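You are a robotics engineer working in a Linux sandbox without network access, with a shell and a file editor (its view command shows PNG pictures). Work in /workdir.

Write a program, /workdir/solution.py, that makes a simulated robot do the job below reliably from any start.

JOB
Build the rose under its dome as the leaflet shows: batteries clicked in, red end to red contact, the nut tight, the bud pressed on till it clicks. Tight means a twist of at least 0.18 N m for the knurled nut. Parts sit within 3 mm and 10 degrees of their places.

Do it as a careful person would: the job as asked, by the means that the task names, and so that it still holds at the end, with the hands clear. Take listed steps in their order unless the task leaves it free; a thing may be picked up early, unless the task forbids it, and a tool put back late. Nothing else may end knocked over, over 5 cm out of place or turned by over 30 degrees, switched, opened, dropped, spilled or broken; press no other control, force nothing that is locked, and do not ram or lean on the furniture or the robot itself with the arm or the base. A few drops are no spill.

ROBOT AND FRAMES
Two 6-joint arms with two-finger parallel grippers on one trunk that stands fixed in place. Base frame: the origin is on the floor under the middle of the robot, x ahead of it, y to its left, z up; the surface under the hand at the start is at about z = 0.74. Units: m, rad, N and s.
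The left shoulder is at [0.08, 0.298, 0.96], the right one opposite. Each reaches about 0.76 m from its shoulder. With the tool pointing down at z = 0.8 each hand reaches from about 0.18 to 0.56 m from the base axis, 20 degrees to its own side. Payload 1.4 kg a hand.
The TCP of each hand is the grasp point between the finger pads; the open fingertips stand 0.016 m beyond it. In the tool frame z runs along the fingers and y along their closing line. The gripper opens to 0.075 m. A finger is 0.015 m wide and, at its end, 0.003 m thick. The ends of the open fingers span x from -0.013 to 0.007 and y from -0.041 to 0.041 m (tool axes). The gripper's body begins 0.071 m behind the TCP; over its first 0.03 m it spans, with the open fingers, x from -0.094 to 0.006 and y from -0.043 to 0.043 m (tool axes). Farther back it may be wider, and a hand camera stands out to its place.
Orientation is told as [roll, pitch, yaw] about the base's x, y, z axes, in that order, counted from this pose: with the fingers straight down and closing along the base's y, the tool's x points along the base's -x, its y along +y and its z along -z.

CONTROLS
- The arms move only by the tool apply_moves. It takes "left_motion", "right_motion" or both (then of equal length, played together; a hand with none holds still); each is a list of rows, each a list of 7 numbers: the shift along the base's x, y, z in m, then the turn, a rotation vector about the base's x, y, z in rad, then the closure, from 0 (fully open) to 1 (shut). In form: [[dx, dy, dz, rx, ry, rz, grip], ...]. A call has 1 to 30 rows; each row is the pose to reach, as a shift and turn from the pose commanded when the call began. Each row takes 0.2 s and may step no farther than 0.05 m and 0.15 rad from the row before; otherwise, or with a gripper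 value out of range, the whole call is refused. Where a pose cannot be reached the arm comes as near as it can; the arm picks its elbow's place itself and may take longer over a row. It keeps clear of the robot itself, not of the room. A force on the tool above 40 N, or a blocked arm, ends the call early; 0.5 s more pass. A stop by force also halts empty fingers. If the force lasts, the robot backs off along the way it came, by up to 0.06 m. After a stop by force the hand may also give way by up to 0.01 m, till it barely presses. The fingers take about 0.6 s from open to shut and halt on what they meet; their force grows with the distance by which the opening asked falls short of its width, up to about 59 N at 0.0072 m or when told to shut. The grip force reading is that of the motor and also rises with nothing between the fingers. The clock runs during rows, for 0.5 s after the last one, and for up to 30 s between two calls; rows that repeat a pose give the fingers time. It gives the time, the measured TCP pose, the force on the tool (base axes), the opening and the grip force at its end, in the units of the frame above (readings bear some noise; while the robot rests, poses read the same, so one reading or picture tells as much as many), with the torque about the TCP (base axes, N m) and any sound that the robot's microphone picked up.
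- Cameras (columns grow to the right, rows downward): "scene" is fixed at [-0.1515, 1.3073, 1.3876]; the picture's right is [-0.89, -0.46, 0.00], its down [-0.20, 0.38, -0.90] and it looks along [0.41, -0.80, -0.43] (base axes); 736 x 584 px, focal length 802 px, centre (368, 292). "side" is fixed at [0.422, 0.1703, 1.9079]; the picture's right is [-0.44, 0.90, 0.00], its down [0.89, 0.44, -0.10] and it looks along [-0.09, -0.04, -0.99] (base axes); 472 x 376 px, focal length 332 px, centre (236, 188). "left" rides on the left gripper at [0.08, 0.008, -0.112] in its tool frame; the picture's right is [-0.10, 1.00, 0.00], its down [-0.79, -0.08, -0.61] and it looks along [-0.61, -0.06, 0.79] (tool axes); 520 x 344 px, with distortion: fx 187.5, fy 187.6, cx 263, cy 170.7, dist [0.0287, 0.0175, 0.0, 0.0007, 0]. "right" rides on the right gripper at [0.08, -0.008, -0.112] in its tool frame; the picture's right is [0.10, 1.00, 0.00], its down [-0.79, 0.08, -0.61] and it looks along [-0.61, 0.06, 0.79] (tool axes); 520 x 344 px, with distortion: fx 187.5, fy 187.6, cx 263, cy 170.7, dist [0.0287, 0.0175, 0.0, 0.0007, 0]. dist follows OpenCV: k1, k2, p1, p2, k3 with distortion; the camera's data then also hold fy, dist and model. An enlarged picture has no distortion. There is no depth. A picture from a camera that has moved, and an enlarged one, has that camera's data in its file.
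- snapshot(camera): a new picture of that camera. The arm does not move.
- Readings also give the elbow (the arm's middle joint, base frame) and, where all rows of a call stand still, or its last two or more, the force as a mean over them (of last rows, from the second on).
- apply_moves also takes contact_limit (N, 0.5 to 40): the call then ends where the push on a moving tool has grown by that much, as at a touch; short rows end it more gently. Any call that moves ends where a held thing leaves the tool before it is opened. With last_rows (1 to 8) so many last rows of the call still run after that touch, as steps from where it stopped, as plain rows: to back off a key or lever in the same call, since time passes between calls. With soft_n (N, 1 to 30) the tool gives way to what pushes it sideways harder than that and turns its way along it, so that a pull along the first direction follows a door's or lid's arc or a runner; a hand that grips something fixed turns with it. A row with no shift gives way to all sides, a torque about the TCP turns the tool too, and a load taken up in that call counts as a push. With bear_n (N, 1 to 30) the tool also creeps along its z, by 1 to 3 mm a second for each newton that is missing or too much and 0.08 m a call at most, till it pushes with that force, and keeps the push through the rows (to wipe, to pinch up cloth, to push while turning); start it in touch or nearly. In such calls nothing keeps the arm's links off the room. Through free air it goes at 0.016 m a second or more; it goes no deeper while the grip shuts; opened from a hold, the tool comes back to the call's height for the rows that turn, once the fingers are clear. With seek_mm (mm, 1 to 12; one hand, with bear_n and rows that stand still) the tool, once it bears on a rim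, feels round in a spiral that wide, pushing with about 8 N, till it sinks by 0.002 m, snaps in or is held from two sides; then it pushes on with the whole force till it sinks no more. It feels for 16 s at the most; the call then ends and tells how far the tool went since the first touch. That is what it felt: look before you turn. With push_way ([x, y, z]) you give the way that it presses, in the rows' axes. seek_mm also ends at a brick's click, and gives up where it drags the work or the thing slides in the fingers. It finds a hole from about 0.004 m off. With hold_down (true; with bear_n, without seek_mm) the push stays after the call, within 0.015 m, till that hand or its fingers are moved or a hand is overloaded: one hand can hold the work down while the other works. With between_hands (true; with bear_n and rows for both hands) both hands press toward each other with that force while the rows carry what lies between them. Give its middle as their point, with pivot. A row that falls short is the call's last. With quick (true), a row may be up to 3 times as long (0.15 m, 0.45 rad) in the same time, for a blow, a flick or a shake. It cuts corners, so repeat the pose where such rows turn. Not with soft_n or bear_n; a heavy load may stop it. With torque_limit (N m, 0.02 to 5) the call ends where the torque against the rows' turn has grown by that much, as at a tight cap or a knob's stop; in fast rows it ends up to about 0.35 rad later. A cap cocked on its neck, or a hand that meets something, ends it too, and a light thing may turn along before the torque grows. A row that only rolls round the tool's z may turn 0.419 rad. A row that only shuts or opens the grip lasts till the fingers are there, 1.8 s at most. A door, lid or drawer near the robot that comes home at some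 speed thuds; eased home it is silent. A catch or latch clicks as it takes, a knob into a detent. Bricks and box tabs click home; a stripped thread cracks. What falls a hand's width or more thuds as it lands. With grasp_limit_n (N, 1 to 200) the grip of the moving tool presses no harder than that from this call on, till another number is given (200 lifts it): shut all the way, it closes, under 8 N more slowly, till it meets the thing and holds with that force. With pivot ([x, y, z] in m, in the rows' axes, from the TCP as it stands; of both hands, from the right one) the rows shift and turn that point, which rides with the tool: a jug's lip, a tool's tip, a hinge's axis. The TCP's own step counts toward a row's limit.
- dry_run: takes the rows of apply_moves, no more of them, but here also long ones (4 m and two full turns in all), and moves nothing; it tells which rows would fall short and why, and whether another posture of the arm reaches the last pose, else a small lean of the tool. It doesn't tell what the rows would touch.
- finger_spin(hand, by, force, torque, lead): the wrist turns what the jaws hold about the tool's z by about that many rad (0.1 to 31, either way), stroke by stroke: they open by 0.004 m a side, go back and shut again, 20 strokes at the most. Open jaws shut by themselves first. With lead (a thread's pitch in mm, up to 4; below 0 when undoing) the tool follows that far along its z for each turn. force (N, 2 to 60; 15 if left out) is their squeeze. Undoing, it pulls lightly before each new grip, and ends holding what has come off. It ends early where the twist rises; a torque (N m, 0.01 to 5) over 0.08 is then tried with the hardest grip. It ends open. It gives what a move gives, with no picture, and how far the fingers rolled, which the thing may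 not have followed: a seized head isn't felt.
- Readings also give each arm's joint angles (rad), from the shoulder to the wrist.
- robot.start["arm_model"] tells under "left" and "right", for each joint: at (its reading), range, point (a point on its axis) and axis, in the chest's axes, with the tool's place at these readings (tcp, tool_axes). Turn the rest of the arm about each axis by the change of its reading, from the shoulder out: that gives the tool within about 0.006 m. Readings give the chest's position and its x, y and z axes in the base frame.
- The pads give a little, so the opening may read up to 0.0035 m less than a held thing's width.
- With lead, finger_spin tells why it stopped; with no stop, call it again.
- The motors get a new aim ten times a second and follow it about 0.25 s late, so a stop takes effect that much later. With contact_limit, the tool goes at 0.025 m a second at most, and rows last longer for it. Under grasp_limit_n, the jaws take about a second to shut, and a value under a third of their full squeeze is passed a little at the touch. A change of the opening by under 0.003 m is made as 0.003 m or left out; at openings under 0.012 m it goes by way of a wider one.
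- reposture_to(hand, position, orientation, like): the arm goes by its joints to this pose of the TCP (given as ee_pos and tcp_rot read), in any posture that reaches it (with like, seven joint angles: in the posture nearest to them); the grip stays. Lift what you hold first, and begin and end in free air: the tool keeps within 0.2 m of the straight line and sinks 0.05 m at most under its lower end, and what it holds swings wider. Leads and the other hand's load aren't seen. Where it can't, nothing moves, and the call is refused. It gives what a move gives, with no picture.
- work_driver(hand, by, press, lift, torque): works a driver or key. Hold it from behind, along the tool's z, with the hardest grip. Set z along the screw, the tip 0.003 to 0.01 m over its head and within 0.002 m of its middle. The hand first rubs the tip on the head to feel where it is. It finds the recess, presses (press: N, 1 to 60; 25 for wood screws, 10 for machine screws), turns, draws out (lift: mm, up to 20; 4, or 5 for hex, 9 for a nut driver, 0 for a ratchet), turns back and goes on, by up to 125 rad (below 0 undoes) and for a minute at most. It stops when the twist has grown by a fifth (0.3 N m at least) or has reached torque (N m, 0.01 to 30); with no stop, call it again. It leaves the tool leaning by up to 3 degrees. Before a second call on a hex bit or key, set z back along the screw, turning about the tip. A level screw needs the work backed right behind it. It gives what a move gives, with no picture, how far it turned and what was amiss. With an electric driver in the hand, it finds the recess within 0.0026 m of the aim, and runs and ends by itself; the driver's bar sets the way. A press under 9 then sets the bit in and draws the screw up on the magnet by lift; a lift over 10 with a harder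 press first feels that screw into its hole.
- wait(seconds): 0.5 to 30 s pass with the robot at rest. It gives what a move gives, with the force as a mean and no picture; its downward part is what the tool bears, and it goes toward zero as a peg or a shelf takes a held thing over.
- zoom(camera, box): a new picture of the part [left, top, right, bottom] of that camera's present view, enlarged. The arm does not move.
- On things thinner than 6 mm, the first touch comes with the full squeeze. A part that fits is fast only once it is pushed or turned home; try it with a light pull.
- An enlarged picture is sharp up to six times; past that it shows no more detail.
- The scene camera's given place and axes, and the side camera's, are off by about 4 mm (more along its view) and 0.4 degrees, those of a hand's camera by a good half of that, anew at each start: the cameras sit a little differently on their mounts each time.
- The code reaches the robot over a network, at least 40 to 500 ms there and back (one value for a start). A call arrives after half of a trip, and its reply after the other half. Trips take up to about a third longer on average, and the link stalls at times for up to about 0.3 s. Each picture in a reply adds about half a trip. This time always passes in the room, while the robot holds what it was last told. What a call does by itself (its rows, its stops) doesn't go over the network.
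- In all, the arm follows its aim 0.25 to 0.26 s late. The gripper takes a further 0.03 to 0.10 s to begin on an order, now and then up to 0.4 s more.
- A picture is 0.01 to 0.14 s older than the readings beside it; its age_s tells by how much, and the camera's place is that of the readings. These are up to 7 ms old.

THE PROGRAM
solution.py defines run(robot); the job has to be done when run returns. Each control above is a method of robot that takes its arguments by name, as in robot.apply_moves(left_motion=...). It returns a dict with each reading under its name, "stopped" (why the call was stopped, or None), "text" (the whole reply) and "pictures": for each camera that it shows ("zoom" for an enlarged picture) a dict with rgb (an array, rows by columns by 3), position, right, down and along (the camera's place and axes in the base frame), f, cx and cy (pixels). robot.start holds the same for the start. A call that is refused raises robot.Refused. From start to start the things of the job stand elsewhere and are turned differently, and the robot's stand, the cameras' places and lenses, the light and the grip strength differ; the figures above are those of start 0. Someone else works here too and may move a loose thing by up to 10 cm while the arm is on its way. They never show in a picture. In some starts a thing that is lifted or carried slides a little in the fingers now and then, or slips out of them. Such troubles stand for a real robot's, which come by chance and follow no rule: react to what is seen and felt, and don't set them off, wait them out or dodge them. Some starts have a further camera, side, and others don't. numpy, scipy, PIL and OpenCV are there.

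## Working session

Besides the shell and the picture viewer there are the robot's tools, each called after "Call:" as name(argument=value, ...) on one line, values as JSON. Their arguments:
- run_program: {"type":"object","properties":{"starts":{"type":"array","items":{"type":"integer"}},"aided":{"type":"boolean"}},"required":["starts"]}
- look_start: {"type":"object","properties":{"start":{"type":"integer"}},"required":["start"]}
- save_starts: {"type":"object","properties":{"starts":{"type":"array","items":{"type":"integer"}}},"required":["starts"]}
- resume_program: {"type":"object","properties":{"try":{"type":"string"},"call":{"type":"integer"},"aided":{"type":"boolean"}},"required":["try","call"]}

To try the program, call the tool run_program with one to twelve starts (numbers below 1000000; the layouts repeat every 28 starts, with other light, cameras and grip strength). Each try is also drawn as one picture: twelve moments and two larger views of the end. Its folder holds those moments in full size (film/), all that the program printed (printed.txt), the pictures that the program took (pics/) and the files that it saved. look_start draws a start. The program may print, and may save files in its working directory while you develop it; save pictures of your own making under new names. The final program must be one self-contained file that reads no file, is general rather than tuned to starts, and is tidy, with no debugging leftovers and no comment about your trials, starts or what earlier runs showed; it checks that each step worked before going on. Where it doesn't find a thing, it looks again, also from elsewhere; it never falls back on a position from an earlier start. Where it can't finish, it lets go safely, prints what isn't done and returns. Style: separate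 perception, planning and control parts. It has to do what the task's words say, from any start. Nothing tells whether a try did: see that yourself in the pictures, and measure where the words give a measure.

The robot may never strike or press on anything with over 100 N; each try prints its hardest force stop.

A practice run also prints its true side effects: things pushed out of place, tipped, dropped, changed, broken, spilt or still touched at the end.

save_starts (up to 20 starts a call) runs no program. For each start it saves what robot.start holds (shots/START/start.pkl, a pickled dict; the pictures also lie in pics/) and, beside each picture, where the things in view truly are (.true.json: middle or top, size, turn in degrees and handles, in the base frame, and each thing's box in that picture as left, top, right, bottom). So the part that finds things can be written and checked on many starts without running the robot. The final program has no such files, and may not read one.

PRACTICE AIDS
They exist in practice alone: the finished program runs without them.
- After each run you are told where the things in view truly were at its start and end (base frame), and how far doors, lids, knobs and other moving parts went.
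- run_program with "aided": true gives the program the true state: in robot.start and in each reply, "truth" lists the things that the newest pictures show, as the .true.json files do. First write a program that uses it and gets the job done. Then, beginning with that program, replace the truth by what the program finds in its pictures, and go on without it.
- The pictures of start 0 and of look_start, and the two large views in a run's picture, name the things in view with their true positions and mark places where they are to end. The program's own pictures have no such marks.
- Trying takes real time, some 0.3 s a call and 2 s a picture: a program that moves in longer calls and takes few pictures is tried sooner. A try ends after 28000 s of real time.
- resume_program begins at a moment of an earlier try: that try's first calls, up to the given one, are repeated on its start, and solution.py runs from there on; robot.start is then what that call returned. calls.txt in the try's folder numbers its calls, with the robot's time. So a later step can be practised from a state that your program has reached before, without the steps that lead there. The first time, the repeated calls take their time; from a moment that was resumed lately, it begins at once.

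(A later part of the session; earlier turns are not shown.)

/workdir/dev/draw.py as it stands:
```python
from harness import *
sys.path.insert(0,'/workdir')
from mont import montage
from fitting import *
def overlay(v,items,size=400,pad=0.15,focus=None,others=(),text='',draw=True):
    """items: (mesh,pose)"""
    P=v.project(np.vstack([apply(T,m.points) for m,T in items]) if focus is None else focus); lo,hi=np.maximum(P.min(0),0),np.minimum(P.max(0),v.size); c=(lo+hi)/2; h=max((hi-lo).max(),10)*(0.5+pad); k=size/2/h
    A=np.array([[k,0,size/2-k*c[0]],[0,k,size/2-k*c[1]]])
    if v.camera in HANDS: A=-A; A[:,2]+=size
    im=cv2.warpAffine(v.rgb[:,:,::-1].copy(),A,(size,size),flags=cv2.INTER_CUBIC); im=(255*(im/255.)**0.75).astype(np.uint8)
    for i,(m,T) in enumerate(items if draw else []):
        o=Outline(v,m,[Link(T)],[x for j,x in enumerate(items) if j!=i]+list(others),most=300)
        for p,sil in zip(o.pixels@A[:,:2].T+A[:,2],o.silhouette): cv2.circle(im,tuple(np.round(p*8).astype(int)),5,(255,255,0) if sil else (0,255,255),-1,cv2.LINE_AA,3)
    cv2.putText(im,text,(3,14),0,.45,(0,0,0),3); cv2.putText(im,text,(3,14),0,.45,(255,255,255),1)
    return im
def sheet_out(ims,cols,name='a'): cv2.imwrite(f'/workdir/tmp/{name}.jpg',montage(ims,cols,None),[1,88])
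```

```bash
cd /workdir; cat src/fitter.py src/skills.py
```

```text
from contextlib import suppress
import numpy as np
from scipy.special import expit
from geometry import *
from shapes import *
from control import *
from planner import *
from sight import *
from skills import *

# ----------------------------------------------------------------------------
# Putting a held part in its seat.
# ----------------------------------------------------------------------------
SNAP_FORCES = (16, 21)


class Groping:
    """Where a hole may lie against where it was seen, given the places at which the part did not go in."""

    SPOTS = np.stack(np.meshgrid(*[np.linspace(-4, 4, 25)] * 2, [0]), -1).reshape(-1, 3) * MM

    def __init__(self, play):
        self.finds = lambda offsets: expit((play - np.linalg.norm(offsets, axis=-1)) / (0.25 * MM))
        self.chances = (1 + (self.SPOTS ** 2).sum(1) / (1.5 * MM) ** 2) ** -2.5

    def failed(self, offset):
        self.chances *= 1 - 0.85 * self.finds(self.SPOTS - offset * (1, 1, 0))

    def best(self):
        return self.SPOTS[(self.finds(self.SPOTS[:, None] - self.SPOTS) @ self.chances).argmax()]


def snap(rig, hand, goal, most_give):
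    """Presses down at the goal until a click is heard, harder if need be and if the arm is stiff enough."""
    arm = rig.arms[hand]
    for force in SNAP_FORCES:
        if not rig.clicked and arm.model.give(arm.joints, force * UP) < most_give:
            with suppress(Trouble):
                pressed = rig.press(hand, goal(), -force * UP)
                note("snap", force, pressed[:3, 3], rig.clicked, arm.model.give(arm.joints, force * UP))  # dev


def press_home(hands, thing, move):
    """Presses a part that lies on its seat home."""
    rig, sight, hand, arm, planned = hands.rig, hands.sight, move.hand, hands.arms[move.hand], thing.top
    opening = move.grasp.width and move.opening
    hands.reach(hand, arm.eased(shifted(move.tool, 0.025 * UP)), opening)
    hands.watch(hand, marks_on(thing))
    views = sight.pictures(hand, marks_on(thing), box(thing.top, thing.kind.mesh.radius + 0.015), 2)
    look = sight.anchor(views, {**neighbour_doubts(hands.bench, thing.holder, thing.middle), thing: loose(thing.kind, MM, 2 * DEG)})
    note("before press", look, thing)  # dev
    if look.agreement(thing) < POSSIBLE:
        raise Trouble(f"the {thing.kind.name} is not seen on its seat")
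    goal = look.adopt().correction(arm) @ shifted(move.tool, thing.top - planned)
    rig.glide(hand, shifted(goal, 7 * MM * UP))
    rig.trim(hand, shifted(goal, 7 * MM * UP), FINGERTIP * UP, 1.2 * MM)
    rig.glide(hand, shifted(goal, -MM * UP))
    note("on top", difference(arm.pose, goal))  # dev
    if opening:
        rig.shut(hand)
        note("shut", arm.width, difference(arm.pose, goal))  # dev
    snap(rig, hand, lambda: shifted(goal, min(0, arm.pose[2, 3] - goal[2, 3]) * UP), 1.6 * MOST_GIVE)
    thing.clicked = rig.clicked
    if thing.clicked:
        thing.local = inverse(thing.holder.place) @ thing.place
    hands.let_go(hand, thing, opening)


class Insertion:
    """One try at seating the part that a hand holds; offsets count from the seat, in the axes of what takes it."""

    def __init__(self, hands, thing, step, target, move):
        self.hands, self.rig, self.sight = hands, hands.rig, hands.sight
        self.thing, self.step, self.target, self.move = thing, step, target, move
        self.arm, self.hand = thing.holder, move.hand
        self.base = hands.bench.of(BASE)[0]
        self.seat = inverse(self.base.pose @ target.place) @ move.part
        self.socket, self.aside = target.pose, np.zeros(3)
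        points = apply(move.part, thing.kind.mesh.points)
        self.foot = apply(inverse(move.part), points[points[:, 2] < points[:, 2].min() + MM].mean(0))

    @property
    def tip(self):
        return apply(self.thing.local, self.foot)

    @property
    def offset(self):
        """Where the part's foot is against its seat."""
        return apply(inverse(self.socket) @ self.arm.pose, self.tip) - apply(self.seat, self.foot)

    def at_height(self, height):
        """The tool's pose with the part's foot so high over the seat; the part stays upright though its socket leans."""
        part = self.socket @ shifted(self.seat, self.aside + height * UP)
        foot = pose(apply(part, self.foot))
        upright = foot @ pose(matrix=rotation(np.cross(self.socket[:3, 2], UP))) @ inverse(foot) @ part
        return self.arm.eased(upright @ inverse(self.thing.local), self.tip)

    def pictures(self, seat):
        marks = marks_on(self.thing, 0.025)
        return self.sight.pictures(self.hand, marks, np.vstack([box(marks.mean(0), 0.03), marks, box(seat, 0.01)]), 2)

    def aim(self):
        """Looks at the part over its seat."""
        seat = apply(self.target.pose @ self.seat, self.foot)
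        doubts = {**neighbour_doubts(self.hands.bench, self.target, seat), self.thing: loose(self.thing.kind, 1.5 * MM, 3 * DEG)}
        look = self.sight.locate(self.pictures(seat), self.thing, doubts, swung(self.thing))
        note("aim", look, self.thing, self.target, "all %.2f" % look.agreement(*list(doubts)[:-1]))  # dev
        if look.agreement(self.thing) < POSSIBLE:
            raise Trouble(f"the {self.thing.kind.name} is not seen in the fingers")
        if look.misplaced(self.thing):
            raise Missing(self.base)
        look.adopt()
        self.socket = look.correction(self.arm) @ self.target.pose

    def hover(self):
        over = self.step.sighting
        self.rig.glide(self.hand, self.at_height(over))
        self.hands.watch(self.hand, marks_on(self.thing, 0.025))
        for _ in range(3):
            self.aim()
            note("hover", self.offset)  # dev
            if np.linalg.norm(self.offset[:2]) < 3 * MM and turn_angles(self.arm.pose, self.at_height(over)) < 4 * DEG:
                return
            self.rig.glide(self.hand, self.at_height(over))

    def enter(self):
        """Lowers the part until it is in the mouth."""
        step, groping = self.step, Groping(self.step.play)
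        for attempt in range(10):
            self.aside = groping.best()
            over = self.at_height(step.mouth + 3 * MM)
            self.rig.glide(self.hand, over)
            self.rig.trim(self.hand, over, self.tip, max(0.8 * step.play, MM))
            start = self.offset
            self.rig.glide(self.hand, self.at_height(step.inside - 4 * MM), speed=0.06)
            note("lowered", self.aside, start, self.offset, step.mouth)  # dev
            if self.offset[2] > step.inside:
                self.rig.press(self.hand, self.arm.pose, -5 * UP)
                note("pushed", self.offset, self.rig.clicked)  # dev
            if self.offset[2] < step.inside:
                self.aside = self.offset * (1, 1, 0)
                return
            groping.failed((start + self.aside) / 2)
            self.rig.glide(self.hand, self.at_height(step.sighting))
            self.aim()
        self.thing.misfits += ((self.hand, self.arm.pose),)
        raise Trouble(f"the {step.name} does not go in")

    def lower(self):
        self.rig.glide(self.hand, self.at_height(self.move.release - 2 * MM), speed=0.15)
        note("down", self.offset, self.move.release)  # dev
        if self.offset[2] > self.move.release + 2.5 * MM:
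            self.rig.press(self.hand, self.arm.pose, -5 * UP)
            note("pushed", self.offset)  # dev

    def release(self):
        """Lets the part go; it stays as high as it is if its step has leeway for that."""
        self.thing.place, self.thing.clicked = self.target.place @ self.seat, self.step.clicks and self.rig.clicked
        height = 0 if self.thing.clicked else np.clip(self.offset[2], 0, self.step.leeway)
        self.thing.put_on(self.target, self.target.pose @ shifted(self.seat, height * UP))
        self.hands.let_go(self.hand, self.thing, self.move.opening)

    def run(self):
        self.hands.reach(self.hand, self.at_height(self.step.entry))
        self.rig.clicked = False
        try:
            self.hover()
            self.enter()
            if self.step.clicks and self.move.release < 3 * MM:
                snap(self.rig, self.hand, lambda: self.at_height(self.offset[2]), MOST_GIVE)
            elif self.thing.kind is not NUT:
                self.lower()
        except Trouble:
            self.rig.glide(self.hand, self.at_height(self.step.entry))
            raise
        self.release()


class Covering(Insertion):
    """The dome hangs far below the fingers, must pass the rose, and is not centred by its groove."""

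    def pictures(self, seat):
        marks = marks_on(self.thing)
        return self.sight.pictures(self.hand, marks, np.vstack([marks, box(seat, 0.08)[[0, 1, 3, 4]]]), 3)

    def steer(self, height):
        """Moves the dome to a height and makes up for its miss in the moves to come; tells how far aside it is."""
        self.rig.glide(self.hand, self.at_height(height), speed=0.15)
        miss = self.offset - height * UP
        note("steer", height, self.aside, miss)  # dev
        self.aside -= 0.6 * np.clip(miss, -4 * MM, 4 * MM)
        return np.linalg.norm(miss[:2])

    def hover(self):
        self.hands.post(OTHER[self.hand], marks_on(self.base) + 0.06 * UP, [self.sight.eye("scene")])
        self.aim()
        for height in (self.step.entry - 8 * MM, 0.11, 0.07, 0.025):
            for _ in range(3):
                if self.steer(height) < 4.5 * MM:
                    break
        self.aim()

    def let_down(self, within):
        """Lets the dome down in short stages; tells whether it is then seen to hang so near the middle of its groove."""
        height, last = 15 * MM, 2 * MM
        for _ in range(10):
            aside = self.steer(height)
            if height < self.step.mouth and self.offset[2] > height + 2.8 * MM:
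                return False
            if height == last and aside < within:
                self.aim()
                note("hangs", self.offset)  # dev
                if np.linalg.norm(self.offset[:2]) < within + 0.2 * MM and self.offset[2] < self.step.inside:
                    return True
            elif aside < 2.4 * MM:
                height = max(last, height - 5.5 * MM)
        return False

    def enter(self):
        aside = self.aside
        for within in np.linspace(1.2, 2, 5) * MM:
            self.aside = aside.copy()
            if self.let_down(within):
                return
            self.rig.glide(self.hand, self.at_height(15 * MM), speed=0.15)
            self.aim()
        raise Trouble("the dome does not go into its groove")

    def lower(self):
        pass
import itertools
from contextlib import suppress
import numpy as np
from geometry import *
from kinematics import *
from shapes import *
from control import *
from collision import *
from grasps import *
from planner import *
from sight import *
from leaflet import *

# ----------------------------------------------------------------------------
# Picking up, handing over and setting down.
# ----------------------------------------------------------------------------
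GRIP_FORCES = {LARGE_RING: 20, SMALL_RING: 20, PETAL: 40}
WEIGHTS = {DOME: 1.8}
DRAG_FORCE = 3
EMPTY = 0.4 * MM
LOOKOUTS = np.array(list(itertools.product((0.22, 0.36, 0.5), (-0.1, 0.08, 0.26, 0.44, 0.6), (0.98, 1.1))))


class Missing(Trouble):
    """A thing has to be looked for again."""

    def __init__(self, thing, why="is not where it was"):
        super().__init__(f"the {thing.kind.name} {why}")
        self.thing = thing


class Hands:
    """What the two hands do with one part at a time."""

    def __init__(self, rig, sight, bench):
        self.rig, self.sight, self.bench, self.arms = rig, sight, bench, rig.arms
        self.grasp = None

    def load(self, hand):
        return next((thing for thing in self.bench.things if thing.holder is self.arms[hand]), None)

    def body(self, hand, joints=None, first=0):
        arm, load = self.arms[hand], self.load(hand)
        return arm_balls(arm.model, arm.joints if joints is None else joints, arm.width,
                         load and load_balls(load.kind, load.local), fine=False, first=first)

    def router(self, hand, opening=0.0):
        arm, load = self.arms[hand], self.load(hand)
        obstacles = Obstacles.of([thing.shape for thing in self.bench.things if thing is not load],
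                                 self.body(OTHER[hand])[:, :3])
        return Router(arm.model, obstacles, max(arm.width, opening), load and load_balls(load.kind, load.local))

    def travel(self, hand, joints, opening=None):
        """Moves a hand to a posture, clear of everything; tells whether there was a way."""
        arm, load = self.arms[hand], self.load(hand)
        if abs(joints - arm.joints).max() < 0.06 and opening is None:
            return True
        router = self.router(hand, opening or 0.0)
        if router.width > arm.width + 4 * MM and router.room(arm.joints) < 4 * MM:
            for higher in router.raised(arm.joints, 0.05):
                self.travel(hand, higher)
        path = router.route(arm.joints, joints)
        if path:
            self.rig.follow({hand: path}, 0.6 if load and load.kind is DOME else 1.0, opening)
            self.rig.regain(hand)
        return bool(path)

    def rise(self, hand, height=None):
        """Lifts a hand straight up: so far, or else until it is higher than anything on the bench."""
        arm = self.arms[hand]
        height = height or TABLE_HEIGHT + 0.22 - arm.pose[2, 3]
        router = self.router(hand)
        router.ends = [(arm.joints, router.room(arm.joints))]
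        for higher in router.raised(arm.joints, height) if height > 0.01 else ():
            if router.clear(arm.joints, higher):
                self.rig.follow({hand: [higher]}, 0.7)

    def park(self, hand):
        """Takes a hand out of the way; the other one goes first if it has to."""
        if not (self.travel(hand, PARKED) or self.travel(OTHER[hand], PARKED) and self.travel(hand, PARKED)):
            raise Trouble(f"no clear way for the {hand} arm")

    def reach(self, hand, tool, opening=None):
        """Brings a hand to a pose; the other one makes way if it is empty."""
        joints, other = self.arms[hand].model.solve(tool), OTHER[hand]
        if self.arms[hand].model.slack(joints) < -0.01:
            raise Trouble(f"the {hand} arm cannot reach there")
        crowded = not self.load(other) and Obstacles([self.body(other)[:, :3]]).room(self.body(hand, joints), 0.09) < 0.08
        if crowded or not self.travel(hand, joints, opening):
            if not self.load(other):
                self.park(other)
            if not self.travel(hand, joints, opening):
                raise Trouble(f"no clear way for the {hand} arm")

    def post(self, hand, marks, eyes, better_than=0.0):
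        """Takes a hand's camera to where it adds most to the views of these marks from these places, if there is such a place."""
        arm = self.arms[hand]
        spots = LOOKOUTS * (1, arm.chain.side, 1)
        tools = np.array([pose(spot, frame(way, np.cross(UP, way))) @ turn(UP, roll)
                          for spot, way in zip(spots, marks.mean(0) - spots) for roll in (-0.9, 0, 0.9)])
        postures = arm.model.solve(tools[strain(arm.model, tools, 0.12) < 1.3])
        router, other = self.router(hand), Obstacles([self.body(OTHER[hand])[:, :3]])
        merits = np.array([self.sight.worth_from(hand, joints, marks, eyes) - 0.12 * abs(joints - arm.joints) @ Router.WEIGHTS
                           for joints in postures])
        return any(other.room(self.body(hand, joints), 0.07) > 0.06 and router.room(joints) > Router.MARGIN - MM
                   and self.travel(hand, joints) for joints in postures[np.argsort(-merits)[:sum(merits > better_than)]])

    def watch(self, main, marks, wanted=0.45):
        """Posts the other hand's camera where it sees these marks from a second side, if no camera does."""
        best = self.sight.witnesses(main, marks)[0][1]
        if best < wanted:
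            self.post(OTHER[main], marks, [self.sight.eye(main)], best)

    def held(self, thing):
        """The grasp by which a part is now held."""
        width = np.clip(self.grasp.width, thing.holder.width, thing.holder.width + 3.5 * MM)
        return Grasp(thing.kind, inverse(thing.local), width, places=self.grasp.places, passes=self.grasp.passes)

    def take(self, hand, thing, grasp):
        """Shuts the fingers on a part; tells whether they found it."""
        arm = self.arms[hand]
        with suppress(Trouble):
            self.rig.shut(hand, GRIP_FORCES.get(thing.kind, 200) / (2 if thing.kind is PETAL and grasp.width > 0.02 else 1))
        note("shut", arm.width, self.rig.reply[hand + "_grip_force"])  # dev
        return arm.width > EMPTY and abs(arm.width - grasp.width) < (5 if grasp.places else 15) * MM

    def check_hold(self, thing):
        """Finds how the part sits in the fingers; tells whether it was seen there."""
        arm, points = thing.holder, box(thing.middle, thing.kind.mesh.radius + 5 * MM)
        if arm.width < EMPTY:
            thing.put_on(None, thing.pose)
            arm.weight = 0.0
            raise Missing(thing)
        for others in (1, 3):
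            views = self.sight.pictures(arm.hand, marks_on(thing), points, others)
            look = self.sight.locate(views, thing, {thing: loose(thing.kind, 2 * MM)}, swung(thing))
            note("hold", look, thing)  # dev
            if look.agreement(thing) > POSSIBLE:
                return bool(look.adopt())
            self.watch(arm.hand, marks_on(thing), 1.0)
        return False

    def close_in(self, hand, goal):
        """Brings the open fingers round a part; if they end up aside, they go back and come again."""
        arm, start, aim = self.arms[hand], self.arms[hand].pose, goal
        for tolerance in (2.2 * MM, 2.6 * MM, 3.2 * MM):
            self.rig.glide(hand, backed(aim, 0.02), aim)
            miss = apply(goal, FINGERTIP * UP) - apply(arm.pose, FINGERTIP * UP)
            note("at grasp", -miss, "elbow %.2f" % arm.joints[2])  # dev
            if np.linalg.norm(miss) < tolerance:
                return
            self.rig.glide(hand, backed(aim, 0.02))
            if np.linalg.norm(miss) > 7 * MM:
                break
            aim = shifted(aim, 0.5 * miss)
        self.rig.glide(hand, start)
        arm.command_known = False
        raise Trouble(f"something is in the way of the {hand} hand")

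    def spot(self, hand, thing):
        """Finds a part that lies before this hand; gives the look."""
        views = self.sight.pictures(hand, marks_on(thing), box(thing.middle, thing.kind.mesh.radius + 8 * MM))
        doubts = {thing: loose(thing.kind, 2 * MM, 5 * DEG)}
        look = self.sight.locate(views, thing, doubts)
        note("before pick", look, thing)  # dev
        if thing.kind is STEM and thing.pose[2, 2] < 0.7:
            reverse = look.links[thing].pose @ at(z=112, pitch=180)
            look = max(look, self.sight.examine(views, doubts, guesses={thing: reverse}), key=lambda look: look.agreement(thing))
            note("either way", look, thing)  # dev
        if look.agreement(thing) < POSSIBLE:
            raise Missing(thing)
        return look.adopt()

    def approach(self, thing, move):
        self.reach(move.hand, backed(move.tool, STANDOFF), move.opening)
        return self.spot(move.hand, thing)

    def pick(self, thing, move, look, height=LIFT):
        hand, arm = move.hand, self.arms[move.hand]
        if abs(arm.width - move.opening) > 2 * MM:
            self.rig.open_to(hand, move.opening)
        goal = look.correction(arm) @ move.tool
        self.close_in(hand, goal)
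        miss = difference(arm.pose, goal)[:3] @ goal[:3, :3] * (1, 0, 1)
        if not self.take(hand, thing, move.grasp):
            self.let_go(hand, thing, move.opening)
            raise Trouble(f"the fingers missed the {thing.kind.name}")
        self.grasp, arm.weight, thing.failures = move.grasp, WEIGHTS.get(thing.kind, 0.0), ()
        spin = inverse(move.part) @ thing.pose if thing.kind.symmetry else np.eye(4)
        thing.put_on(arm, arm.pose @ pose(-miss) @ inverse(move.grasp.settled) @ spin)
        self.rig.glide(hand, *self.lifts(arm, height))
        self.check_hold(thing)

    def drag(self, thing, move, look, shift):
        arm = self.arms[move.hand]
        goal = look.correction(arm) @ move.tool
        self.rig.glide(arm.hand, shifted(backed(goal, 0.01), 6 * MM * UP), goal)
        note("on it", difference(arm.pose, goal))  # dev
        self.rig.wipe(arm.hand, shifted(goal, shift), DRAG_FORCE)
        note("dragged", difference(arm.pose, shifted(goal, shift)))  # dev
        thing.pose, thing.failures = shifted(thing.pose, shift), ()
        self.rig.glide(arm.hand, shifted(arm.pose, 0.012 * UP), shifted(backed(arm.pose, 0.03), 0.02 * UP))
        self.spot(arm.hand, thing)

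    def lifts(self, arm, height):
        """The poses by which a part is lifted clear; it is drawn in if the arm is at full stretch."""
        first = arm.eased(shifted(arm.pose, (height - LIFT / 2) * UP))
        inward = unit((arm.chain.foot - first[:3, 3]) * (1, 1, 0))
        tops = np.array([shifted(first, LIFT / 2 * (UP + inward * share)) for share in (0, 0.5, 1, 2)])
        return [first, *tops[arm.model.slack(arm.model.solve(tops)) > 0.02][:1]]

    def let_go(self, hand, thing, opening):
        """Opens the fingers and draws them back until they are clear of the part."""
        arm = self.arms[hand]
        self.rig.unload(hand)
        self.rig.open_to(hand, opening)
        part, back = Obstacles([surface(*thing.shape)]), backed(arm.pose, 0.02)
        for distance in (0.03, 0.045, 0.06, 0.08):
            if arm.model.slack(arm.model.solve(backed(arm.pose, distance))) > 0:
                back = backed(arm.pose, distance)
                if part.room(moved(back, hand_balls(0.0, False))) > 8 * MM:
                    break
        self.rig.glide(hand, back, speed=0.4)

    def hand_over(self, thing, move):
        giver, taker = thing.holder, self.arms[move.hand]
        self.reach(giver.hand, move.part @ inverse(thing.local))
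        self.reach(taker.hand, backed(thing.pose @ move.grasp.pose, STANDOFF), move.opening)
        points = box(thing.middle, thing.kind.mesh.radius + 8 * MM)
        look = self.sight.locate(self.sight.pictures(taker.hand, marks_on(thing), points, 2), thing,
                                 {thing: loose(thing.kind, 1.5 * MM, 4 * DEG)})
        note("before handover", look, thing)  # dev
        if look.agreement(thing) < POSSIBLE:
            raise Trouble(f"the {thing.kind.name} is not seen in the fingers")
        look.adopt()
        self.close_in(taker.hand, look.correction(taker) @ inverse(look.correction(giver)) @ thing.pose @ move.grasp.pose)
        if not self.take(taker.hand, thing, move.grasp):
            self.let_go(taker.hand, thing, move.opening)
            raise Trouble(f"the {taker.hand} hand missed the {thing.kind.name}")
        opening, self.grasp = self.grasp.width + 12 * MM, move.grasp
        thing.put_on(taker, taker.pose @ inverse(move.grasp.settled))
        self.let_go(giver.hand, thing, opening)
        self.check_hold(thing)

    def set_down(self, thing, move):
        arm = thing.holder
        goal = move.part @ inverse(thing.local)
        self.reach(arm.hand, shifted(goal, LIFT * UP))
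        self.rig.glide(arm.hand, shifted(goal, -1.5 * MM * UP))
        thing.put_on(None, move.part)
        thing.stages += (move.part,)
        self.let_go(arm.hand, thing, move.opening)
```

```bash
cd /workdir; cat dev/summary.sh; dev/summary.sh 043 2>&1 | cut -c1-200 | head -80
```

```text
#!/bin/bash
# per run: troubles and counts
for d in /workdir/runs/$1_*; do echo "$(basename $d): $(grep -c lowered $d/notes.txt) lowerings, $(grep -c 'at grasp' $d/notes.txt) approaches, $(grep -c 'before handover' $d/notes.txt) handovers, $(grep -c ' stage ' $d/notes.txt) stagings, $(grep -c ' moved ' $d/notes.txt) moved, dome $(grep -A1 ' raw ' $d/notes.txt | grep 'CHECK dome' | tail -1 | sed 's/.*\] \[/[/')"; grep TROUBLE $d/notes.txt | cut -c1-90 | uniq -f1 -c | sed 's/ *//' | tr '\n' '|'; echo; done
043_start119: 17 lowerings, 25 approaches, 4 handovers, 2 stagings, 2 moved, dome [0.4 0.5 0.8] 0 ri/sc/le
1 [117] TROUBLE the base is not where it was|1 [495] TROUBLE the petal is not where it was|
043_start298: 21 lowerings, 30 approaches, 4 handovers, 1 stagings, 2 moved, dome [1. 0.1 0.4] 0 ri/le/sc
1 [129] TROUBLE the battery is not where it was|1 [672] TROUBLE the left arm cannot reach there|1 [764] TROUBLE it does not click|
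043_start300: 20 lowerings, 30 approaches, 4 handovers, 1 stagings, 0 moved, dome [ 0.6 -0.2 0.4] 0 ri/sc/le
1 [722] TROUBLE it does not click|1 [754] TROUBLE something is in the way of the right hand|
043_start301: 16 lowerings, 29 approaches, 5 handovers, 1 stagings, 1 moved, dome [-0.3 -0.4 0.7] 0 ri/le/sc
1 [521] TROUBLE the fingers missed the petal|1 [710] TROUBLE it does not click|
043_start302: 19 lowerings, 39 approaches, 4 handovers, 3 stagings, 0 moved, dome [0.1 0.5 0.4] 0 ri/sc/le
3 [496] TROUBLE something is in the way of the left hand|1 [745] TROUBLE it does not click|
043_start70: 17 lowerings, 31 approaches, 6 handovers, 0 stagings, 1 moved, dome [-0.2 -1.7 0.5] 0 ri/le/sc
1 [364] TROUBLE the fingers missed the leaf|
043_start71: 17 lowerings, 25 approaches, 4 handovers, 1 stagings, 0 moved, dome [-0.5 -1.3 0.5] 0 ri/le/sc

043_start72: 17 lowerings, 32 approaches, 5 handovers, 3 stagings, 0 moved, dome [ 0.3 -1.6 0.6] 0 ri/sc/si
1 [165] TROUBLE stopped in row 5 (right hand): the held thing left the tool; the commanded p|1 [168] TROUBLE the cover is not where it was|
```

```bash
cd /workdir; cat dev/devjob.py | head -150; cat dev/full.py
```

```text
"""dev: notes with overlays, checkpoints"""
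from draw import *
import job
from job import *
STATE={'rig':None,'n':0,'dir':'.'}
os.makedirs('looks',exist_ok=True) if os.getcwd().startswith('/workdir/runs') else None
def fmt(x):
    if isinstance(x,np.ndarray) and x.shape==(6,): return dfmt(x)
    if isinstance(x,np.ndarray): return str((x*1e3).round(1))
    if isinstance(x,(float,np.floating)): return '%.1f'%(x*1e3) if abs(x)<.3 else '%.1f'%x
    return str(x)
def dfmt(d): return '[%.1f %.1f %.1f %.0fdeg]'%(*d[:3]*1e3,np.linalg.norm(d[3:])/DEG)
def show(look,title):
    ims=[]
    for v in {s[0]:0 for s in look.fit.sightings}:
        out=[o for o in look.fit.outlines if o.view is v]; k=480/v.size[0]
        im=cv2.resize(v.rgb[:,:,::-1],None,fx=k,fy=k,interpolation=cv2.INTER_AREA); im=(255*(im/255.)**0.7).astype(np.uint8)
        for o in out:
            for p,m in zip(v.pixels(apply(o.placement(),o.points))[::2],o.matched[::2]): cv2.circle(im,tuple(np.round(((p+.5)*k-.5)*8).astype(int)),5,(255,255,0) if m>.5 else (255,0,255),-1,cv2.LINE_AA,3)
        im=np.ascontiguousarray(im[::-1,::-1] if v.camera in HANDS else im[30:-30]); cv2.putText(im,title,(3,14),0,.45,(0,0,0),3); cv2.putText(im,title,(3,14),0,.45,(255,255,255),1); ims.append(im)
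    for i,im in enumerate(ims): cv2.imwrite(f"{STATE['dir']}/looks/{STATE['rig'].robot.n:04d}_{STATE['n']:03d}_{i}.jpg",im)
    STATE['n']+=1
def note(*words):
    rig=STATE['rig']; out=[]; look=None
    if rig is None: return
    for w in words:
        if isinstance(w,Look): look=w
        elif isinstance(w,Thing) and look: L=look.links[w]; out.append(f'{w.kind.name} {look.agreement(w):.2f} d{dfmt(difference(L.pose@pose(w.kind.mesh.middle),L.expected@pose(w.kind.mesh.middle)))}')
        else: out.append(fmt(w))
    if look: out.append('/'.join(v.camera[:2] for v in {s[0]:0 for s in look.fit.sightings}))
    if look: show(look,f'{rig.robot.n} '+' '.join(o.split(' d[')[0] for o in out))
    line=f"[{rig.robot.n}] "+' '.join(out)
    with open(STATE['dir']+'/notes.txt','a') as f: f.write(' '.join(line.split())+'\n')
def save(obj,rig,name):
    robot=rig.robot; rig.robot=None; pickle.dump(obj,open(f"{STATE['dir']}/ck_{robot.n:04d}_{name}.pkl",'wb')); rig.robot=robot
def checkpoint(J,step):
    note('=====',step.name,'t=%.0f'%getattr(J.rig.robot,'t',0)); save(J,J.rig,step.name.replace(' ',''))
import bench as B
Rig.clicked=False; Rig.time=0.
B.print=lambda *a:note(*[str(x) for x in a]) if STATE['rig'] else None
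for m in list(sys.modules.values()):
    if '/workdir/src' in str(getattr(m,'__file__','')): m.note=note; m.checkpoint=checkpoint
def restore(run,call): return pickle.load(open(glob.glob(f'{path_of(run)}/ck_{call:04d}_*')[0],'rb'))
def begin(robot):
    J=Job(Recorder(robot)); STATE['rig']=J.rig; save(J,J.rig,'start'); return J
def resume(robot,run,call):
    J=restore(run,call); J.rig.robot=Recorder(robot,call); STATE['rig']=J.rig; return J
def offline():
    os.makedirs('/workdir/tmp/off/looks',exist_ok=True); STATE['dir']='/workdir/tmp/off'; open('/workdir/tmp/off/notes.txt','w')
    for f in glob.glob('/workdir/tmp/off/looks/*')+glob.glob('/workdir/tmp/off/ck*'): os.remove(f)
def again(run,call):
    """offline: the state at a checkpoint, with the recorded replies to come"""
    J=restore(run,call); J.rig.robot=Replay(run,call); STATE['rig']=J.rig; offline(); return J
def lenient():
    """replay that passes over reposture calls which were not recorded, and skips recorded ones"""
    def regain(s,hand):
        r=s.robot
        if r.i+1<len(r.log) and r.log[r.i+1][1]=='reposture_to': s.call('reposture_to'); s.read([hand])
        s.arms[hand].command_known=True
    Rig.regain=regain
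def ck(run,name): return int(sorted(glob.glob(path_of(run)+f'/ck_*{name}*'))[0].split('ck_')[1][:4])
def inject(J,kinds,seed=0,late=False):
    """lets the part of each of these kinds fall once, somewhere on its way to the seat"""
    rng=np.random.default_rng(seed); kinds=list(kinds); plain=Rig.follow
    def follow(s,paths,speed=1.0,opening=None):
        hand=next(iter(paths)); load=J.hands.load(hand); arm=s.arms[hand]
        if load and load.kind in kinds and speed==1.0 and len(paths)==1:
            rows=arm.commands(arm.paced(paths[hand],speed))
            if len(rows)>=8:
                kinds.remove(load.kind); k=min(int(len(rows)*rng.uniform(.7 if late else .05,.95)),len(rows)-3); w=arm.width
                if k>24: s.play({hand:rows[:k-10]}); rows=rows[k-10:]; k=10
                rows=arm.within_limits(rows[:k+3]); R=[[*map(float,difference(r,arm.command)),1.0 if i<len(rows)-3 else float(max(0,1-(w+.02)/FULL_OPENING))] for i,r in enumerate(rows)]
                s.call('apply_moves',**{hand+'_motion':R}); arm.command=rows[-1]; s.read([hand]); s.shut(hand)
                note('DROP',load.kind.name,load.middle,s.reply.get('heard')); print('drop',load.kind.name,load.middle.round(3))
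                raise Trouble('dropped')
        plain(s,paths,speed,opening)
    Rig.follow=follow
def persist(J):
    """goes on after a step has been given up"""
    while J.steps_left():
        J.run()
        if J.steps_left():
            step=J.next_step()
            if step.kind in (STEM,CALYX,LEAF): break
            J.done.add(step.name)
def tip_bud(J,seed):
    """the first press on the bud pushes it aside instead"""
    import fitter
    plain=fitter.snap; left=[1]
    def snap(rig,hand,goal,most):
        if left and J.next_step().kind is BUD:
            if most<=MOST_GIVE: return
            left.pop(); a=seed*2.4; arm=rig.arms[hand]; rig.open_to(hand,.019)
            rig.glide(hand,shifted(arm.pose,[.009*np.cos(a),.009*np.sin(a),0]),speed=.1); note('TIPPED'); print('tipped the bud'); return
        plain(rig,hand,goal,most)
    fitter.snap=snap
def start_number(): return int(os.getcwd().split('start')[-1])
import sys; sys.path.insert(0,'/workdir/dev')
from devjob import *
def run(robot):
    J=begin(robot)
    if 280<=start_number()<560: tip_bud(J,start_number())
    J.run()
```

```bash
cd /workdir; ls runs/043_start72 | grep -v ck_ | head -30; tail -32 runs/043_start72/notes.txt | cut -c1-200; sed -n 1,60p src/leaflet.py
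```

```text
calls.txt
film
film.png
looks
notes.txt
pics
printed.txt
replies.pkl
solution.py
[744] shut 14.4 [-0.6 0.6 -0.3 0deg]
[746] snap 16 [ 491.8 -211.2 917. ] False 47.9
[748] snap 21 [ 491.2 -209.5 915.1] True 62.8
[752] raw [ 0.4 -0. -0.1]
[752] CHECK bud 0.82 d[0.4 -0.0 -0.1 0deg] stem 0.00 d[-0.1 0.6 -0.2 1deg] [ 0.4 -0. -0.1] 0 ri/sc
[752] ===== bud t=1114
[753] PLAN dome right 0.5 51.0 w 23.6 None
[755] regain right [-0.9 -0.1 -1.6 0deg] True
[757] before pick dome 0.76 d[-1.5 -0.8 0.5 0deg] ri/sc
[758] at grasp [-0.9 -2.4 0.4] elbow 0.97
[760] at grasp [-0.8 0.5 -0.8] elbow 0.98
[761] shut 22.7 54.9
[763] hold dome 0.78 d[-0.6 -0.1 -1.0 0deg] sc
[763] seat 0.2 50.5 0.0
[768] aim dome 0.71 d[-0.1 0.4 0.8 0deg] base 0.76 d[0.9 1.8 -0.0 2deg] all 0.80 sc/le/si
[769] steer 149.0 [0. 0. 0.] [-1.1 -2.9 1.3]
[770] steer 110.0 [ 0.7 1.7 -0.8] [ 3. -1.6 -0.4]
[771] steer 70.0 [-1.2 2.7 -0.5] [-0.8 1.2 1.5]
[772] steer 25.0 [-0.7 2. -1.4] [-1.3 0.8 -1.4]
[775] aim dome 0.78 d[1.1 0.4 0.1 0deg] base 0.70 d[0.2 0.6 -0.0 1deg] all 0.67 sc/le/si
[776] steer 15.0 [ 0.1 1.5 -0.6] [ 1. 0.6 -0.5]
[777] steer 9.5 [-0.5 1.2 -0.3] [-0.9 -0.9 -0.4]
[778] steer 4.0 [-0. 1.8 -0. ] [-1.6 1.5 0.2]
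[779] steer 2.0 [ 0.9 0.9 -0.1] [-0.1 -0.1 -0.5]
[782] aim dome 0.77 d[-0.4 -0.1 0.3 0deg] base 0.69 d[0.2 -0.2 -0.0 0deg] all 0.69 sc/le/si
[782] hangs [-1.7 -0.5 1.3]
[783] steer 2.0 [1. 1. 0.1] [ 0.3 -0.7 -1.2]
[786] aim dome 0.77 d[-0.1 -0.1 -0.0 0deg] base 0.68 d[0.1 -0.1 -0.0 1deg] all 0.68 sc/le/si
[786] hangs [-0. -0.6 1.1]
[792] raw [ 0.3 -1.6 0.6]
[792] CHECK dome 0.75 d[0.3 -1.6 0.6 0deg] base 0.69 d[-0.4 -0.2 -0.1 1deg] [ 0.3 -1.6 0.6] 0 ri/sc/si
[792] ===== dome t=1165
import numpy as np
from geometry import *
from shapes import *

# ----------------------------------------------------------------------------
# The steps of the leaflet.
# ----------------------------------------------------------------------------


class Step:
    """A part's seat in the base's frame and the kind of part that takes it. Lengths are given in millimetres.

    Heights count from the seat: at the mouth the part first meets what takes it, below inside it is surely in,
    and at each of the releases it may be let go. It finds its way in from as far aside as the play,
    and may at first stay as much higher as the leeway.
    It comes straight down from the entry; at the sighting height, what takes it can be seen past it.
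    A part that clicks is pushed home in the grip if it can be, and else let go and pressed.
    """

    def __init__(self, name, kind, seat, target, mouth, inside, play, releases=(0,)):
        self.name, self.kind, self.seat, self.target = name, kind, seat, target
        self.mouth, self.inside, self.play, self.releases = mouth * MM, inside * MM, play * MM, np.array(releases) * MM
        self.entry = max(self.mouth + 20 * MM, 50 * MM - seat[2, 3])
        self.sighting = self.mouth + (19 if kind in (SMALL_RING, BUD) else 6) * MM
        self.leeway = {NUT: 5, BATTERY: 6, BUD: 2}.get(kind, 0) * MM
        self.tolerance = (2.3 if kind is DOME else 3.5) * MM
        self.clicks = kind in (BATTERY, BUD)


STEM_TOP = 142


def on_stem(name, kind, height, yaw=0):
    mouth = STEM_TOP - height
    return Step(name, kind, at(z=height, yaw=yaw), STEM, mouth, mouth - 10, 1.4, np.linspace(0, mouth - 20, 4))


STEPS = [
    Step("front battery", BATTERY, at(0, -BATTERY_SIDE, BATTERY_HEIGHT, pitch=90), BASE, 12, 8, 1.5, (0, 6)),
    Step("back battery", BATTERY, at(0, BATTERY_SIDE, BATTERY_HEIGHT, pitch=90), BASE, 12, 8, 1.5, (0, 6)),
    Step("cover", COVER, at(z=30), BASE, 24, 20, 1.4, (0, 8)),
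    Step("nut", NUT, at(z=44.6), BASE, 9.4, 7.4, 1.2),
    Step("stem", STEM, at(z=30), BASE, 24, 20, 0.8),
    on_stem("front leaf", LEAF, 54, -90),
    on_stem("left leaf", LEAF, 68, 180),
    on_stem("right leaf", LEAF, 82),
    on_stem("calyx", CALYX, 96),
    *[Step(f"{side} petal", PETAL, at(yaw=90 * quarter) @ at(PETAL_CIRCLE, 0, 115), CALYX, 12, 8, 1.0)
      for quarter, side in enumerate(("right", "back", "left", "front"))],
    Step("large ring", LARGE_RING, at(z=115), STEM, 27, 21, 2.5, (8, 13)),
    Step("small ring", SMALL_RING, at(z=125), STEM, 17, 13, 2.5, (9, 11)),
    Step("bud", BUD, at(z=137), STEM, 5, 3, 1.5, (0, 2)),
    Step("dome", DOME, at(z=30), BASE, 6, 4, 3),
]
STEPS[-1].entry = 157 * MM
IN_ANY_ORDER = (BATTERY, PETAL)
```

```bash
cd /workdir; for d in runs/03[5-9]_* runs/04[013]_*; do [ -f $d/notes.txt ] && grep -q '===== dome' $d/notes.txt && echo "$(basename $d) $(grep 'PLAN dome' $d/notes.txt | tail -1 | cut -d' ' -f4,6) | $(grep hangs $d/notes.txt | tail -1 | sed 's/.*hangs//') | $(grep ' raw ' $d/notes.txt | tail -1 | sed 's/.*raw//') $(grep -c 'PLAN dome' $d/notes.txt)"; done; sed -n 1,251p src/control.py
```

```text
035_start38 right 41.0 |  [-0.2 -0.4 0.9] |  [-0.2 -0.3 0.6] 1
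035_start40 right 41.0 |  [0.6 0.7 2. ] |  [0.6 0.5 0.7] 1
035_start42 right 31.0 |  [ 0.4 -1. 2.8] |  [-1.1 -1.7 0.3] 1
035_start87 right 60.9 |  [0.1 0.9 1.1] |  [-0.2 -1. 0.5] 1
035_start89 right 30.8 |  [ 0.5 -0.9 1.4] |  [-0.2 -1.2 0.6] 1
036_start43 right 30.9 |  [1.1 0.8 1.6] |  [0.8 0.6 0.6] 1
036_start46 right 31.0 |  [ 0.8 -0.8 1.6] |  [ 1.2 -0.4 0.5] 1
036_start48 right 50.8 |  [1.2 0.7 1.5] |  [0.4 0.7 0.6] 1
036_start49 right 31.0 |  [-0.6 0.8 0.9] |  [-0.5 0.6 0.5] 1
039_start50 right 30.9 |  [ 1.1 -0.2 1.3] |  [ 0.4 -0.5 0.6] 1
039_start51 right 50.9 |  [-0.1 -0.7 0.8] |  [-0.8 -0.6 0.4] 1
040_start52 right 41.0 |  [0.1 0.8 2.5] |  [-1.4 0.5 0.8] 1
040_start53 right 40.9 |  [-1. -0.2 0.8] |  [-1.1 -0.2 0.4] 1
040_start54 right 41.0 |  [ 1.2 -0.6 1.5] |  [ 1.2 -0.6 0.7] 1
040_start55 right 41.0 |  [-1.2 0. 2.9] |  [0.2 0.9 0.4] 1
040_start56 right 50.8 |  [-0.9 0.7 1.1] |  [-0.5 0.4 0.6] 1
041_start103 right 31.0 |  [ 1.2 -0.2 1.6] |  [0.9 0. 0.7] 1
041_start115 right 60.9 |  [ 0.4 -1. 1.7] |  [0.5 0. 1.6] 1
041_start117 right 30.9 |  [-0.6 -0.6 2.4] |  [-0.2 -2.3 1.1] 1
041_start129 right 40.9 |  [ 0.7 -0.2 2.1] |  [ 0.8 -0.5 1.3] 1
041_start58 right 30.9 |  [-0.8 0. 1.3] |  [-0.1 -0.1 0.4] 1
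041_start60 right 30.9 |  [ 0. -0.4 1.4] |  [-0.5 -0.3 0.7] 1
041_start62 right 40.9 |  [-0.5 -1. 1.4] |  [-0.3 -0.4 0.4] 1
041_start65 right 40.9 |  [-0.1 -0.9 1.7] |  [-0.1 -1.2 0.5] 1
041_start95 right 41.0 |  [ 0.5 -0.2 2. ] |  [ 0. -0.1 0.9] 1
043_start119 right 50.9 |  [ 0.9 -0.7 2.5] |  [0.4 0.5 0.8] 1
043_start298 right 30.9 |  [ 0.5 -0.4 0.7] |  [1. 0.1 0.4] 1
043_start300 right 50.8 |  [1.4 0.5 0.6] |  [ 0.6 -0.2 0.4] 2
043_start301 right 30.9 |  [-0.2 -0.8 1.1] |  [-0.3 -0.4 0.7] 1
043_start302 right 30.9 |  [0.2 0.1 2. ] |  [0.1 0.5 0.4] 1
043_start70 right 30.9 |  [-0.2 0.4 3.1] |  [-0.2 -1.7 0.5] 1
043_start71 right 30.9 |  [-0.8 -0.6 2.5] |  [-0.5 -1.3 0.5] 1
043_start72 right 51.0 |  [-0. -0.6 1.1] |  [ 0.3 -1.6 0.6] 1
import re
from contextlib import suppress
import numpy as np
from scipy.spatial.transform import Rotation
from geometry import *
from kinematics import *
from armmodel import *
from robotshape import *

# ----------------------------------------------------------------------------
# Rows for the arms, with their errors and their friction made up for.
# ----------------------------------------------------------------------------
FRICTION, FRICTION_BY_LOAD = np.array([[3.6, 1.5, 6.0, 4.3, 4.8, 4.5], [0, 1.15, 0, 0, 8.0, 0]]) * 1e-3
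SAG, SAG_BY_LOAD = np.array([[-0.4, 0.8, -2.5, 1.8, 0, 0], [0, -0.28, 0, 0, -3.0, 0]]) * 1e-3
ROW_SHIFT, ROW_TURN, ROW_JOINT = 0.044, 0.13, 0.25
MOST_ROWS = 30
MOST_GIVE = 0.1
LEANS = np.array([np.eye(4)] + [turn(axis, angle * DEG) for angle in (0.5, 1, 2, 3, 4.5, 6, 8)
                                for axis in [UP, -UP, *[(np.cos(way), np.sin(way), 0) for way in np.arange(12) * 30 * DEG]]])


def note(*words):  # dev
    pass  # dev


class Trouble(Exception):
    """A step did not go as planned."""


class Stance:
    """How an arm stands at rest: its readings, how far they lag the command, and its opening.

    The scatter is what pictures have shown of its joints' errors beyond the model.
    """

    scatter = np.zeros(6)

    def __init__(self, model, joints, lag, width):
        self.model, self.joints, self.lag, self.width = model, joints, lag, width

    @property
    def true_joints(self):
        return self.joints + self.scatter + self.model.joint_errors(self.joints, self.lag)

    @property
    def tool(self):
        return self.model.forward(self.true_joints)


class Arm:
    """What is known of one arm and what it was last told."""

    def __init__(self, model, reply):
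        self.model, self.hand, self.chain = model, model.hand, model.chain
        self.command, self.command_known = read_tool(reply, self.hand), False
        self.closure, self.weight = 0.0, 0.0
        self.read(reply)

    def read(self, reply):
        self.reading = list(reply[self.hand + "_joint angles"])
        joints = read_joints(reply, self.hand)
        lag = self.chain.solve(self.command) - joints
        self.command_known &= abs(lag).max() < 0.07
        self.stance = Stance(self.model, joints, np.nan_to_num(lag), reply[self.hand + "_width"])

    @property
    def pose(self):
        return self.stance.tool

    @property
    def joints(self):
        return self.stance.true_joints

    @property
    def width(self):
        return self.stance.width

    def opening(self, width):
        """Sets the opening for the rows to come."""
        self.closure = float(np.clip(1 - width / FULL_OPENING, 0, 1))

    def lags(self, joints, push):
        """How far the joints lag while the tool pushes with this force, and how much more as they move."""
        weight = self.model.weight_torques(joints)
        pushing = self.chain.jacobian(joints)[:3].T @ (push + self.weight * UP)
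        return SAG + SAG_BY_LOAD * weight + pushing / JOINT_STIFFNESS, FRICTION + FRICTION_BY_LOAD * abs(weight - pushing)

    def commands(self, path, pushes=None):
        """Poses to command so that the true joints pass these angles in turn, with the tool pushing so."""
        before, poses = self.joints, []
        standing, friction = self.lags(before, np.zeros(3))
        drag = np.clip((self.stance.lag - standing) / friction, -1, 1)
        for joints, push in zip(path, np.broadcast_to(0.0 if pushes is None else pushes, (len(path), 3))):
            drag = np.clip(drag + (joints - before) / 0.002, -1, 1)
            standing, friction = self.lags(joints, push)
            lag = standing + drag * friction
            readings = joints - self.model.joint_errors(joints - self.model.values[self.model.ZERO], lag)
            poses.append(self.chain.forward(readings + lag))
            before = joints
        return poses

    def paced(self, path, speed):
        """The joint angles for each row along a path from where the arm stands; speed 1 is the fastest."""
        corners = np.vstack([self.joints, path])
        parts = np.ceil(abs(np.diff(corners, axis=0)).max(1) / 0.03 + 1e-9).astype(int)
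        dense = np.vstack([np.linspace(a, b, n, endpoint=False) for a, b, n in zip(corners, corners[1:], parts)]
                          + [corners[-1]])
        tools = self.chain.forward(dense)
        steps = np.max([np.linalg.norm(np.diff(tools[:, :3, 3], axis=0), axis=1) / ROW_SHIFT,
                        turn_angles(tools[1:], tools[:-1]) / ROW_TURN,
                        abs(np.diff(dense, axis=0)).max(1) / ROW_JOINT], 0)
        way = np.r_[0, np.cumsum(steps + 1e-9)] / speed
        shares = np.r_[0.5, np.ones(max(0, int(np.ceil(way[-1] - 1.5)))), 0.65, 0.3, 0.1]
        marks = np.cumsum(shares) / shares.sum() * way[-1]
        return np.column_stack([np.interp(marks, way, angles) for angles in dense.T])

    def within_limits(self, poses):
        """These commands, with more put in where a row would be too long."""
        rows = [self.command]
        for goal in poses:
            step = difference(goal, rows[-1])
            parts = int(max(np.linalg.norm(step[:3]) / 0.049, np.linalg.norm(step[3:]) / 0.147)) + 1
            rows += [*between(rows[-1], goal, parts + 1)[1:-1], goal] if parts > 1 else [goal]
        return rows[1:]

    def eased(self, tool, pivot=FINGERTIP * UP):
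        """The pose, leant about a point in its frame by as little as brings it within reach."""
        centre = pose(apply(tool, pivot))
        tools = centre @ LEANS @ inverse(centre) @ tool
        return tools[np.argmax(self.model.slack(self.model.solve(tools)) > 0.01)]

    def line(self, tools):
        """The joint angles on straight lines from where the tool is through these poses."""
        corners = [self.pose, *tools]
        path = self.model.solve(np.vstack([between(a, b, 9)[1:] for a, b in zip(corners, corners[1:])]))
        if self.model.slack(path).min() < -0.01:
            raise Trouble(f"the {self.hand} arm cannot reach there")
        return path


class Rig:
    """The robot's controls; clicked tells whether a click has been heard since it was last cleared."""

    def __init__(self, robot, models):
        self.robot, self.reply = robot, robot.start
        self.arms = {hand: Arm(models[hand], robot.start) for hand in HANDS}
        self.clicked, self.time = False, 0.0

    def call(self, name, **arguments):
        try:
            self.reply = getattr(self.robot, name)(**arguments)
        except self.robot.Refused as refusal:
            raise Trouble(str(refusal))
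        self.time = self.reply.get("t", self.time)
        self.clicked |= bool(re.search("snap|click", str(self.reply.get("heard"))))
        return self.reply

    def read(self, hands):
        for hand in hands:
            self.arms[hand].read(self.reply)

    def stances(self):
        return {hand: arm.stance for hand, arm in self.arms.items()}

    def play(self, poses, opening=None, **options):
        """Commands these poses for each hand, a row each; the fingers go to the opening once the hand is under way."""
        poses = {hand: self.arms[hand].within_limits(goals) for hand, goals in poses.items()}
        count = max(map(len, poses.values()))
        for first in range(0, count, MOST_ROWS):
            motions, ends = {}, {}
            for hand, row_poses in poses.items():
                arm = self.arms[hand]
                rows = motions[hand + "_motion"] = []
                for row in range(first, min(count, first + MOST_ROWS)):
                    ends[hand] = row_poses[min(row, len(row_poses) - 1)]
                    if opening is not None and row == min(4, count // 2):
                        arm.opening(opening)
                    rows.append([*map(float, difference(ends[hand], arm.command)), arm.closure])
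            reply = self.call("apply_moves", **motions, **options)
            stopped = reply["stopped"] or "; ".join(re.findall(".*out of reach.*", reply["text"]))
            if stopped:
                for hand, arm in self.arms.items():
                    arm.command, arm.command_known = read_tool(self.reply, hand), False
                self.read(HANDS)
                raise Trouble(stopped)
            for hand in poses:
                self.arms[hand].command = ends[hand]
            self.read(poses)

    def regain(self, hand):
        """Makes the commanded pose known again; only in free air."""
        arm = self.arms[hand]
        if not arm.command_known:
            angles = Rotation.from_matrix(arm.command[:3, :3] @ TOOL_DOWN).as_euler("xyz")
            before = arm.pose  # dev
            with suppress(Trouble):
                self.call("reposture_to", hand=hand, position=arm.command[:3, 3].tolist(), orientation=angles.tolist(),
                          like=arm.reading)
                arm.command_known = True
            self.read([hand])
            note("regain", hand, difference(arm.pose, before), arm.command_known)  # dev

    def follow(self, paths, speed=1.0, opening=None):
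        """Moves the hands along paths of true joint angles."""
        self.play({hand: self.arms[hand].commands(self.arms[hand].paced(path, speed)) for hand, path in paths.items()}, opening)

    def glide(self, hand, *tools, speed=0.3):
        """Moves the tool in straight lines through these poses."""
        self.follow({hand: self.arms[hand].line(tools)}, speed)

    def trim(self, hand, goal, point, within):
        """Corrects the tool until this point in its frame lies where it would at the goal."""
        arm, aim = self.arms[hand], goal
        for _ in range(3):
            miss = apply(goal, point) - apply(arm.pose, point)
            if np.linalg.norm(miss * (1, 1, 0.5)) < within:
                return
            self.glide(hand, aim)
            aim = shifted(aim, 0.6 * (apply(goal, point) - apply(arm.pose, point)))

    def press(self, hand, goal, force):
        """Goes to a pose, pushes there with this force and eases off; gives the tool's pose at the height of the push."""
        arm = self.arms[hand]
        joints, rows = arm.line([goal])[-1], int(np.linalg.norm(force) / 4) + 2
        ramp = np.r_[np.linspace(0, 1, rows + 1)[1:], 1][:, None] * force
        self.play({hand: arm.commands(np.r_[np.linspace(arm.joints, joints, rows + 1)[1:], [joints]], ramp)})
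        pressed = arm.pose
        self.play({hand: arm.commands([arm.joints] * (rows // 2), np.linspace(force, 0 * force, rows // 2 + 1)[1:])})
        return pressed

    def wipe(self, hand, goal, force):
        """Presses down where the tool is, moves to the goal against the friction, and eases off."""
        arm = self.arms[hand]
        path = arm.paced(arm.line([goal]), 0.2)
        push = force * (0.4 * unit(goal[:3, 3] - arm.pose[:3, 3]) - UP)
        pushes = [*np.linspace(0 * UP, -force * UP, 3), *[push] * len(path), -force * UP, 0 * UP]
        self.play({hand: arm.commands([*[arm.joints] * 3, *path, *path[[-1, -1]]], np.array(pushes))})

    def unload(self, hand):
        """Stops making up for the weight of what the hand has set down."""
        arm = self.arms[hand]
        if arm.weight:
            self.play({hand: arm.commands([arm.joints] * 2, [arm.weight / 2 * -UP, arm.weight * -UP])})
            arm.weight = 0.0

    def open_to(self, hand, width):
        self.play({hand: [self.arms[hand].command]}, width)

    def shut(self, hand, force=200):
        self.arms[hand].closure = 1.0
        self.play({hand: [self.arms[hand].command]}, grasp_limit_n=force)
```

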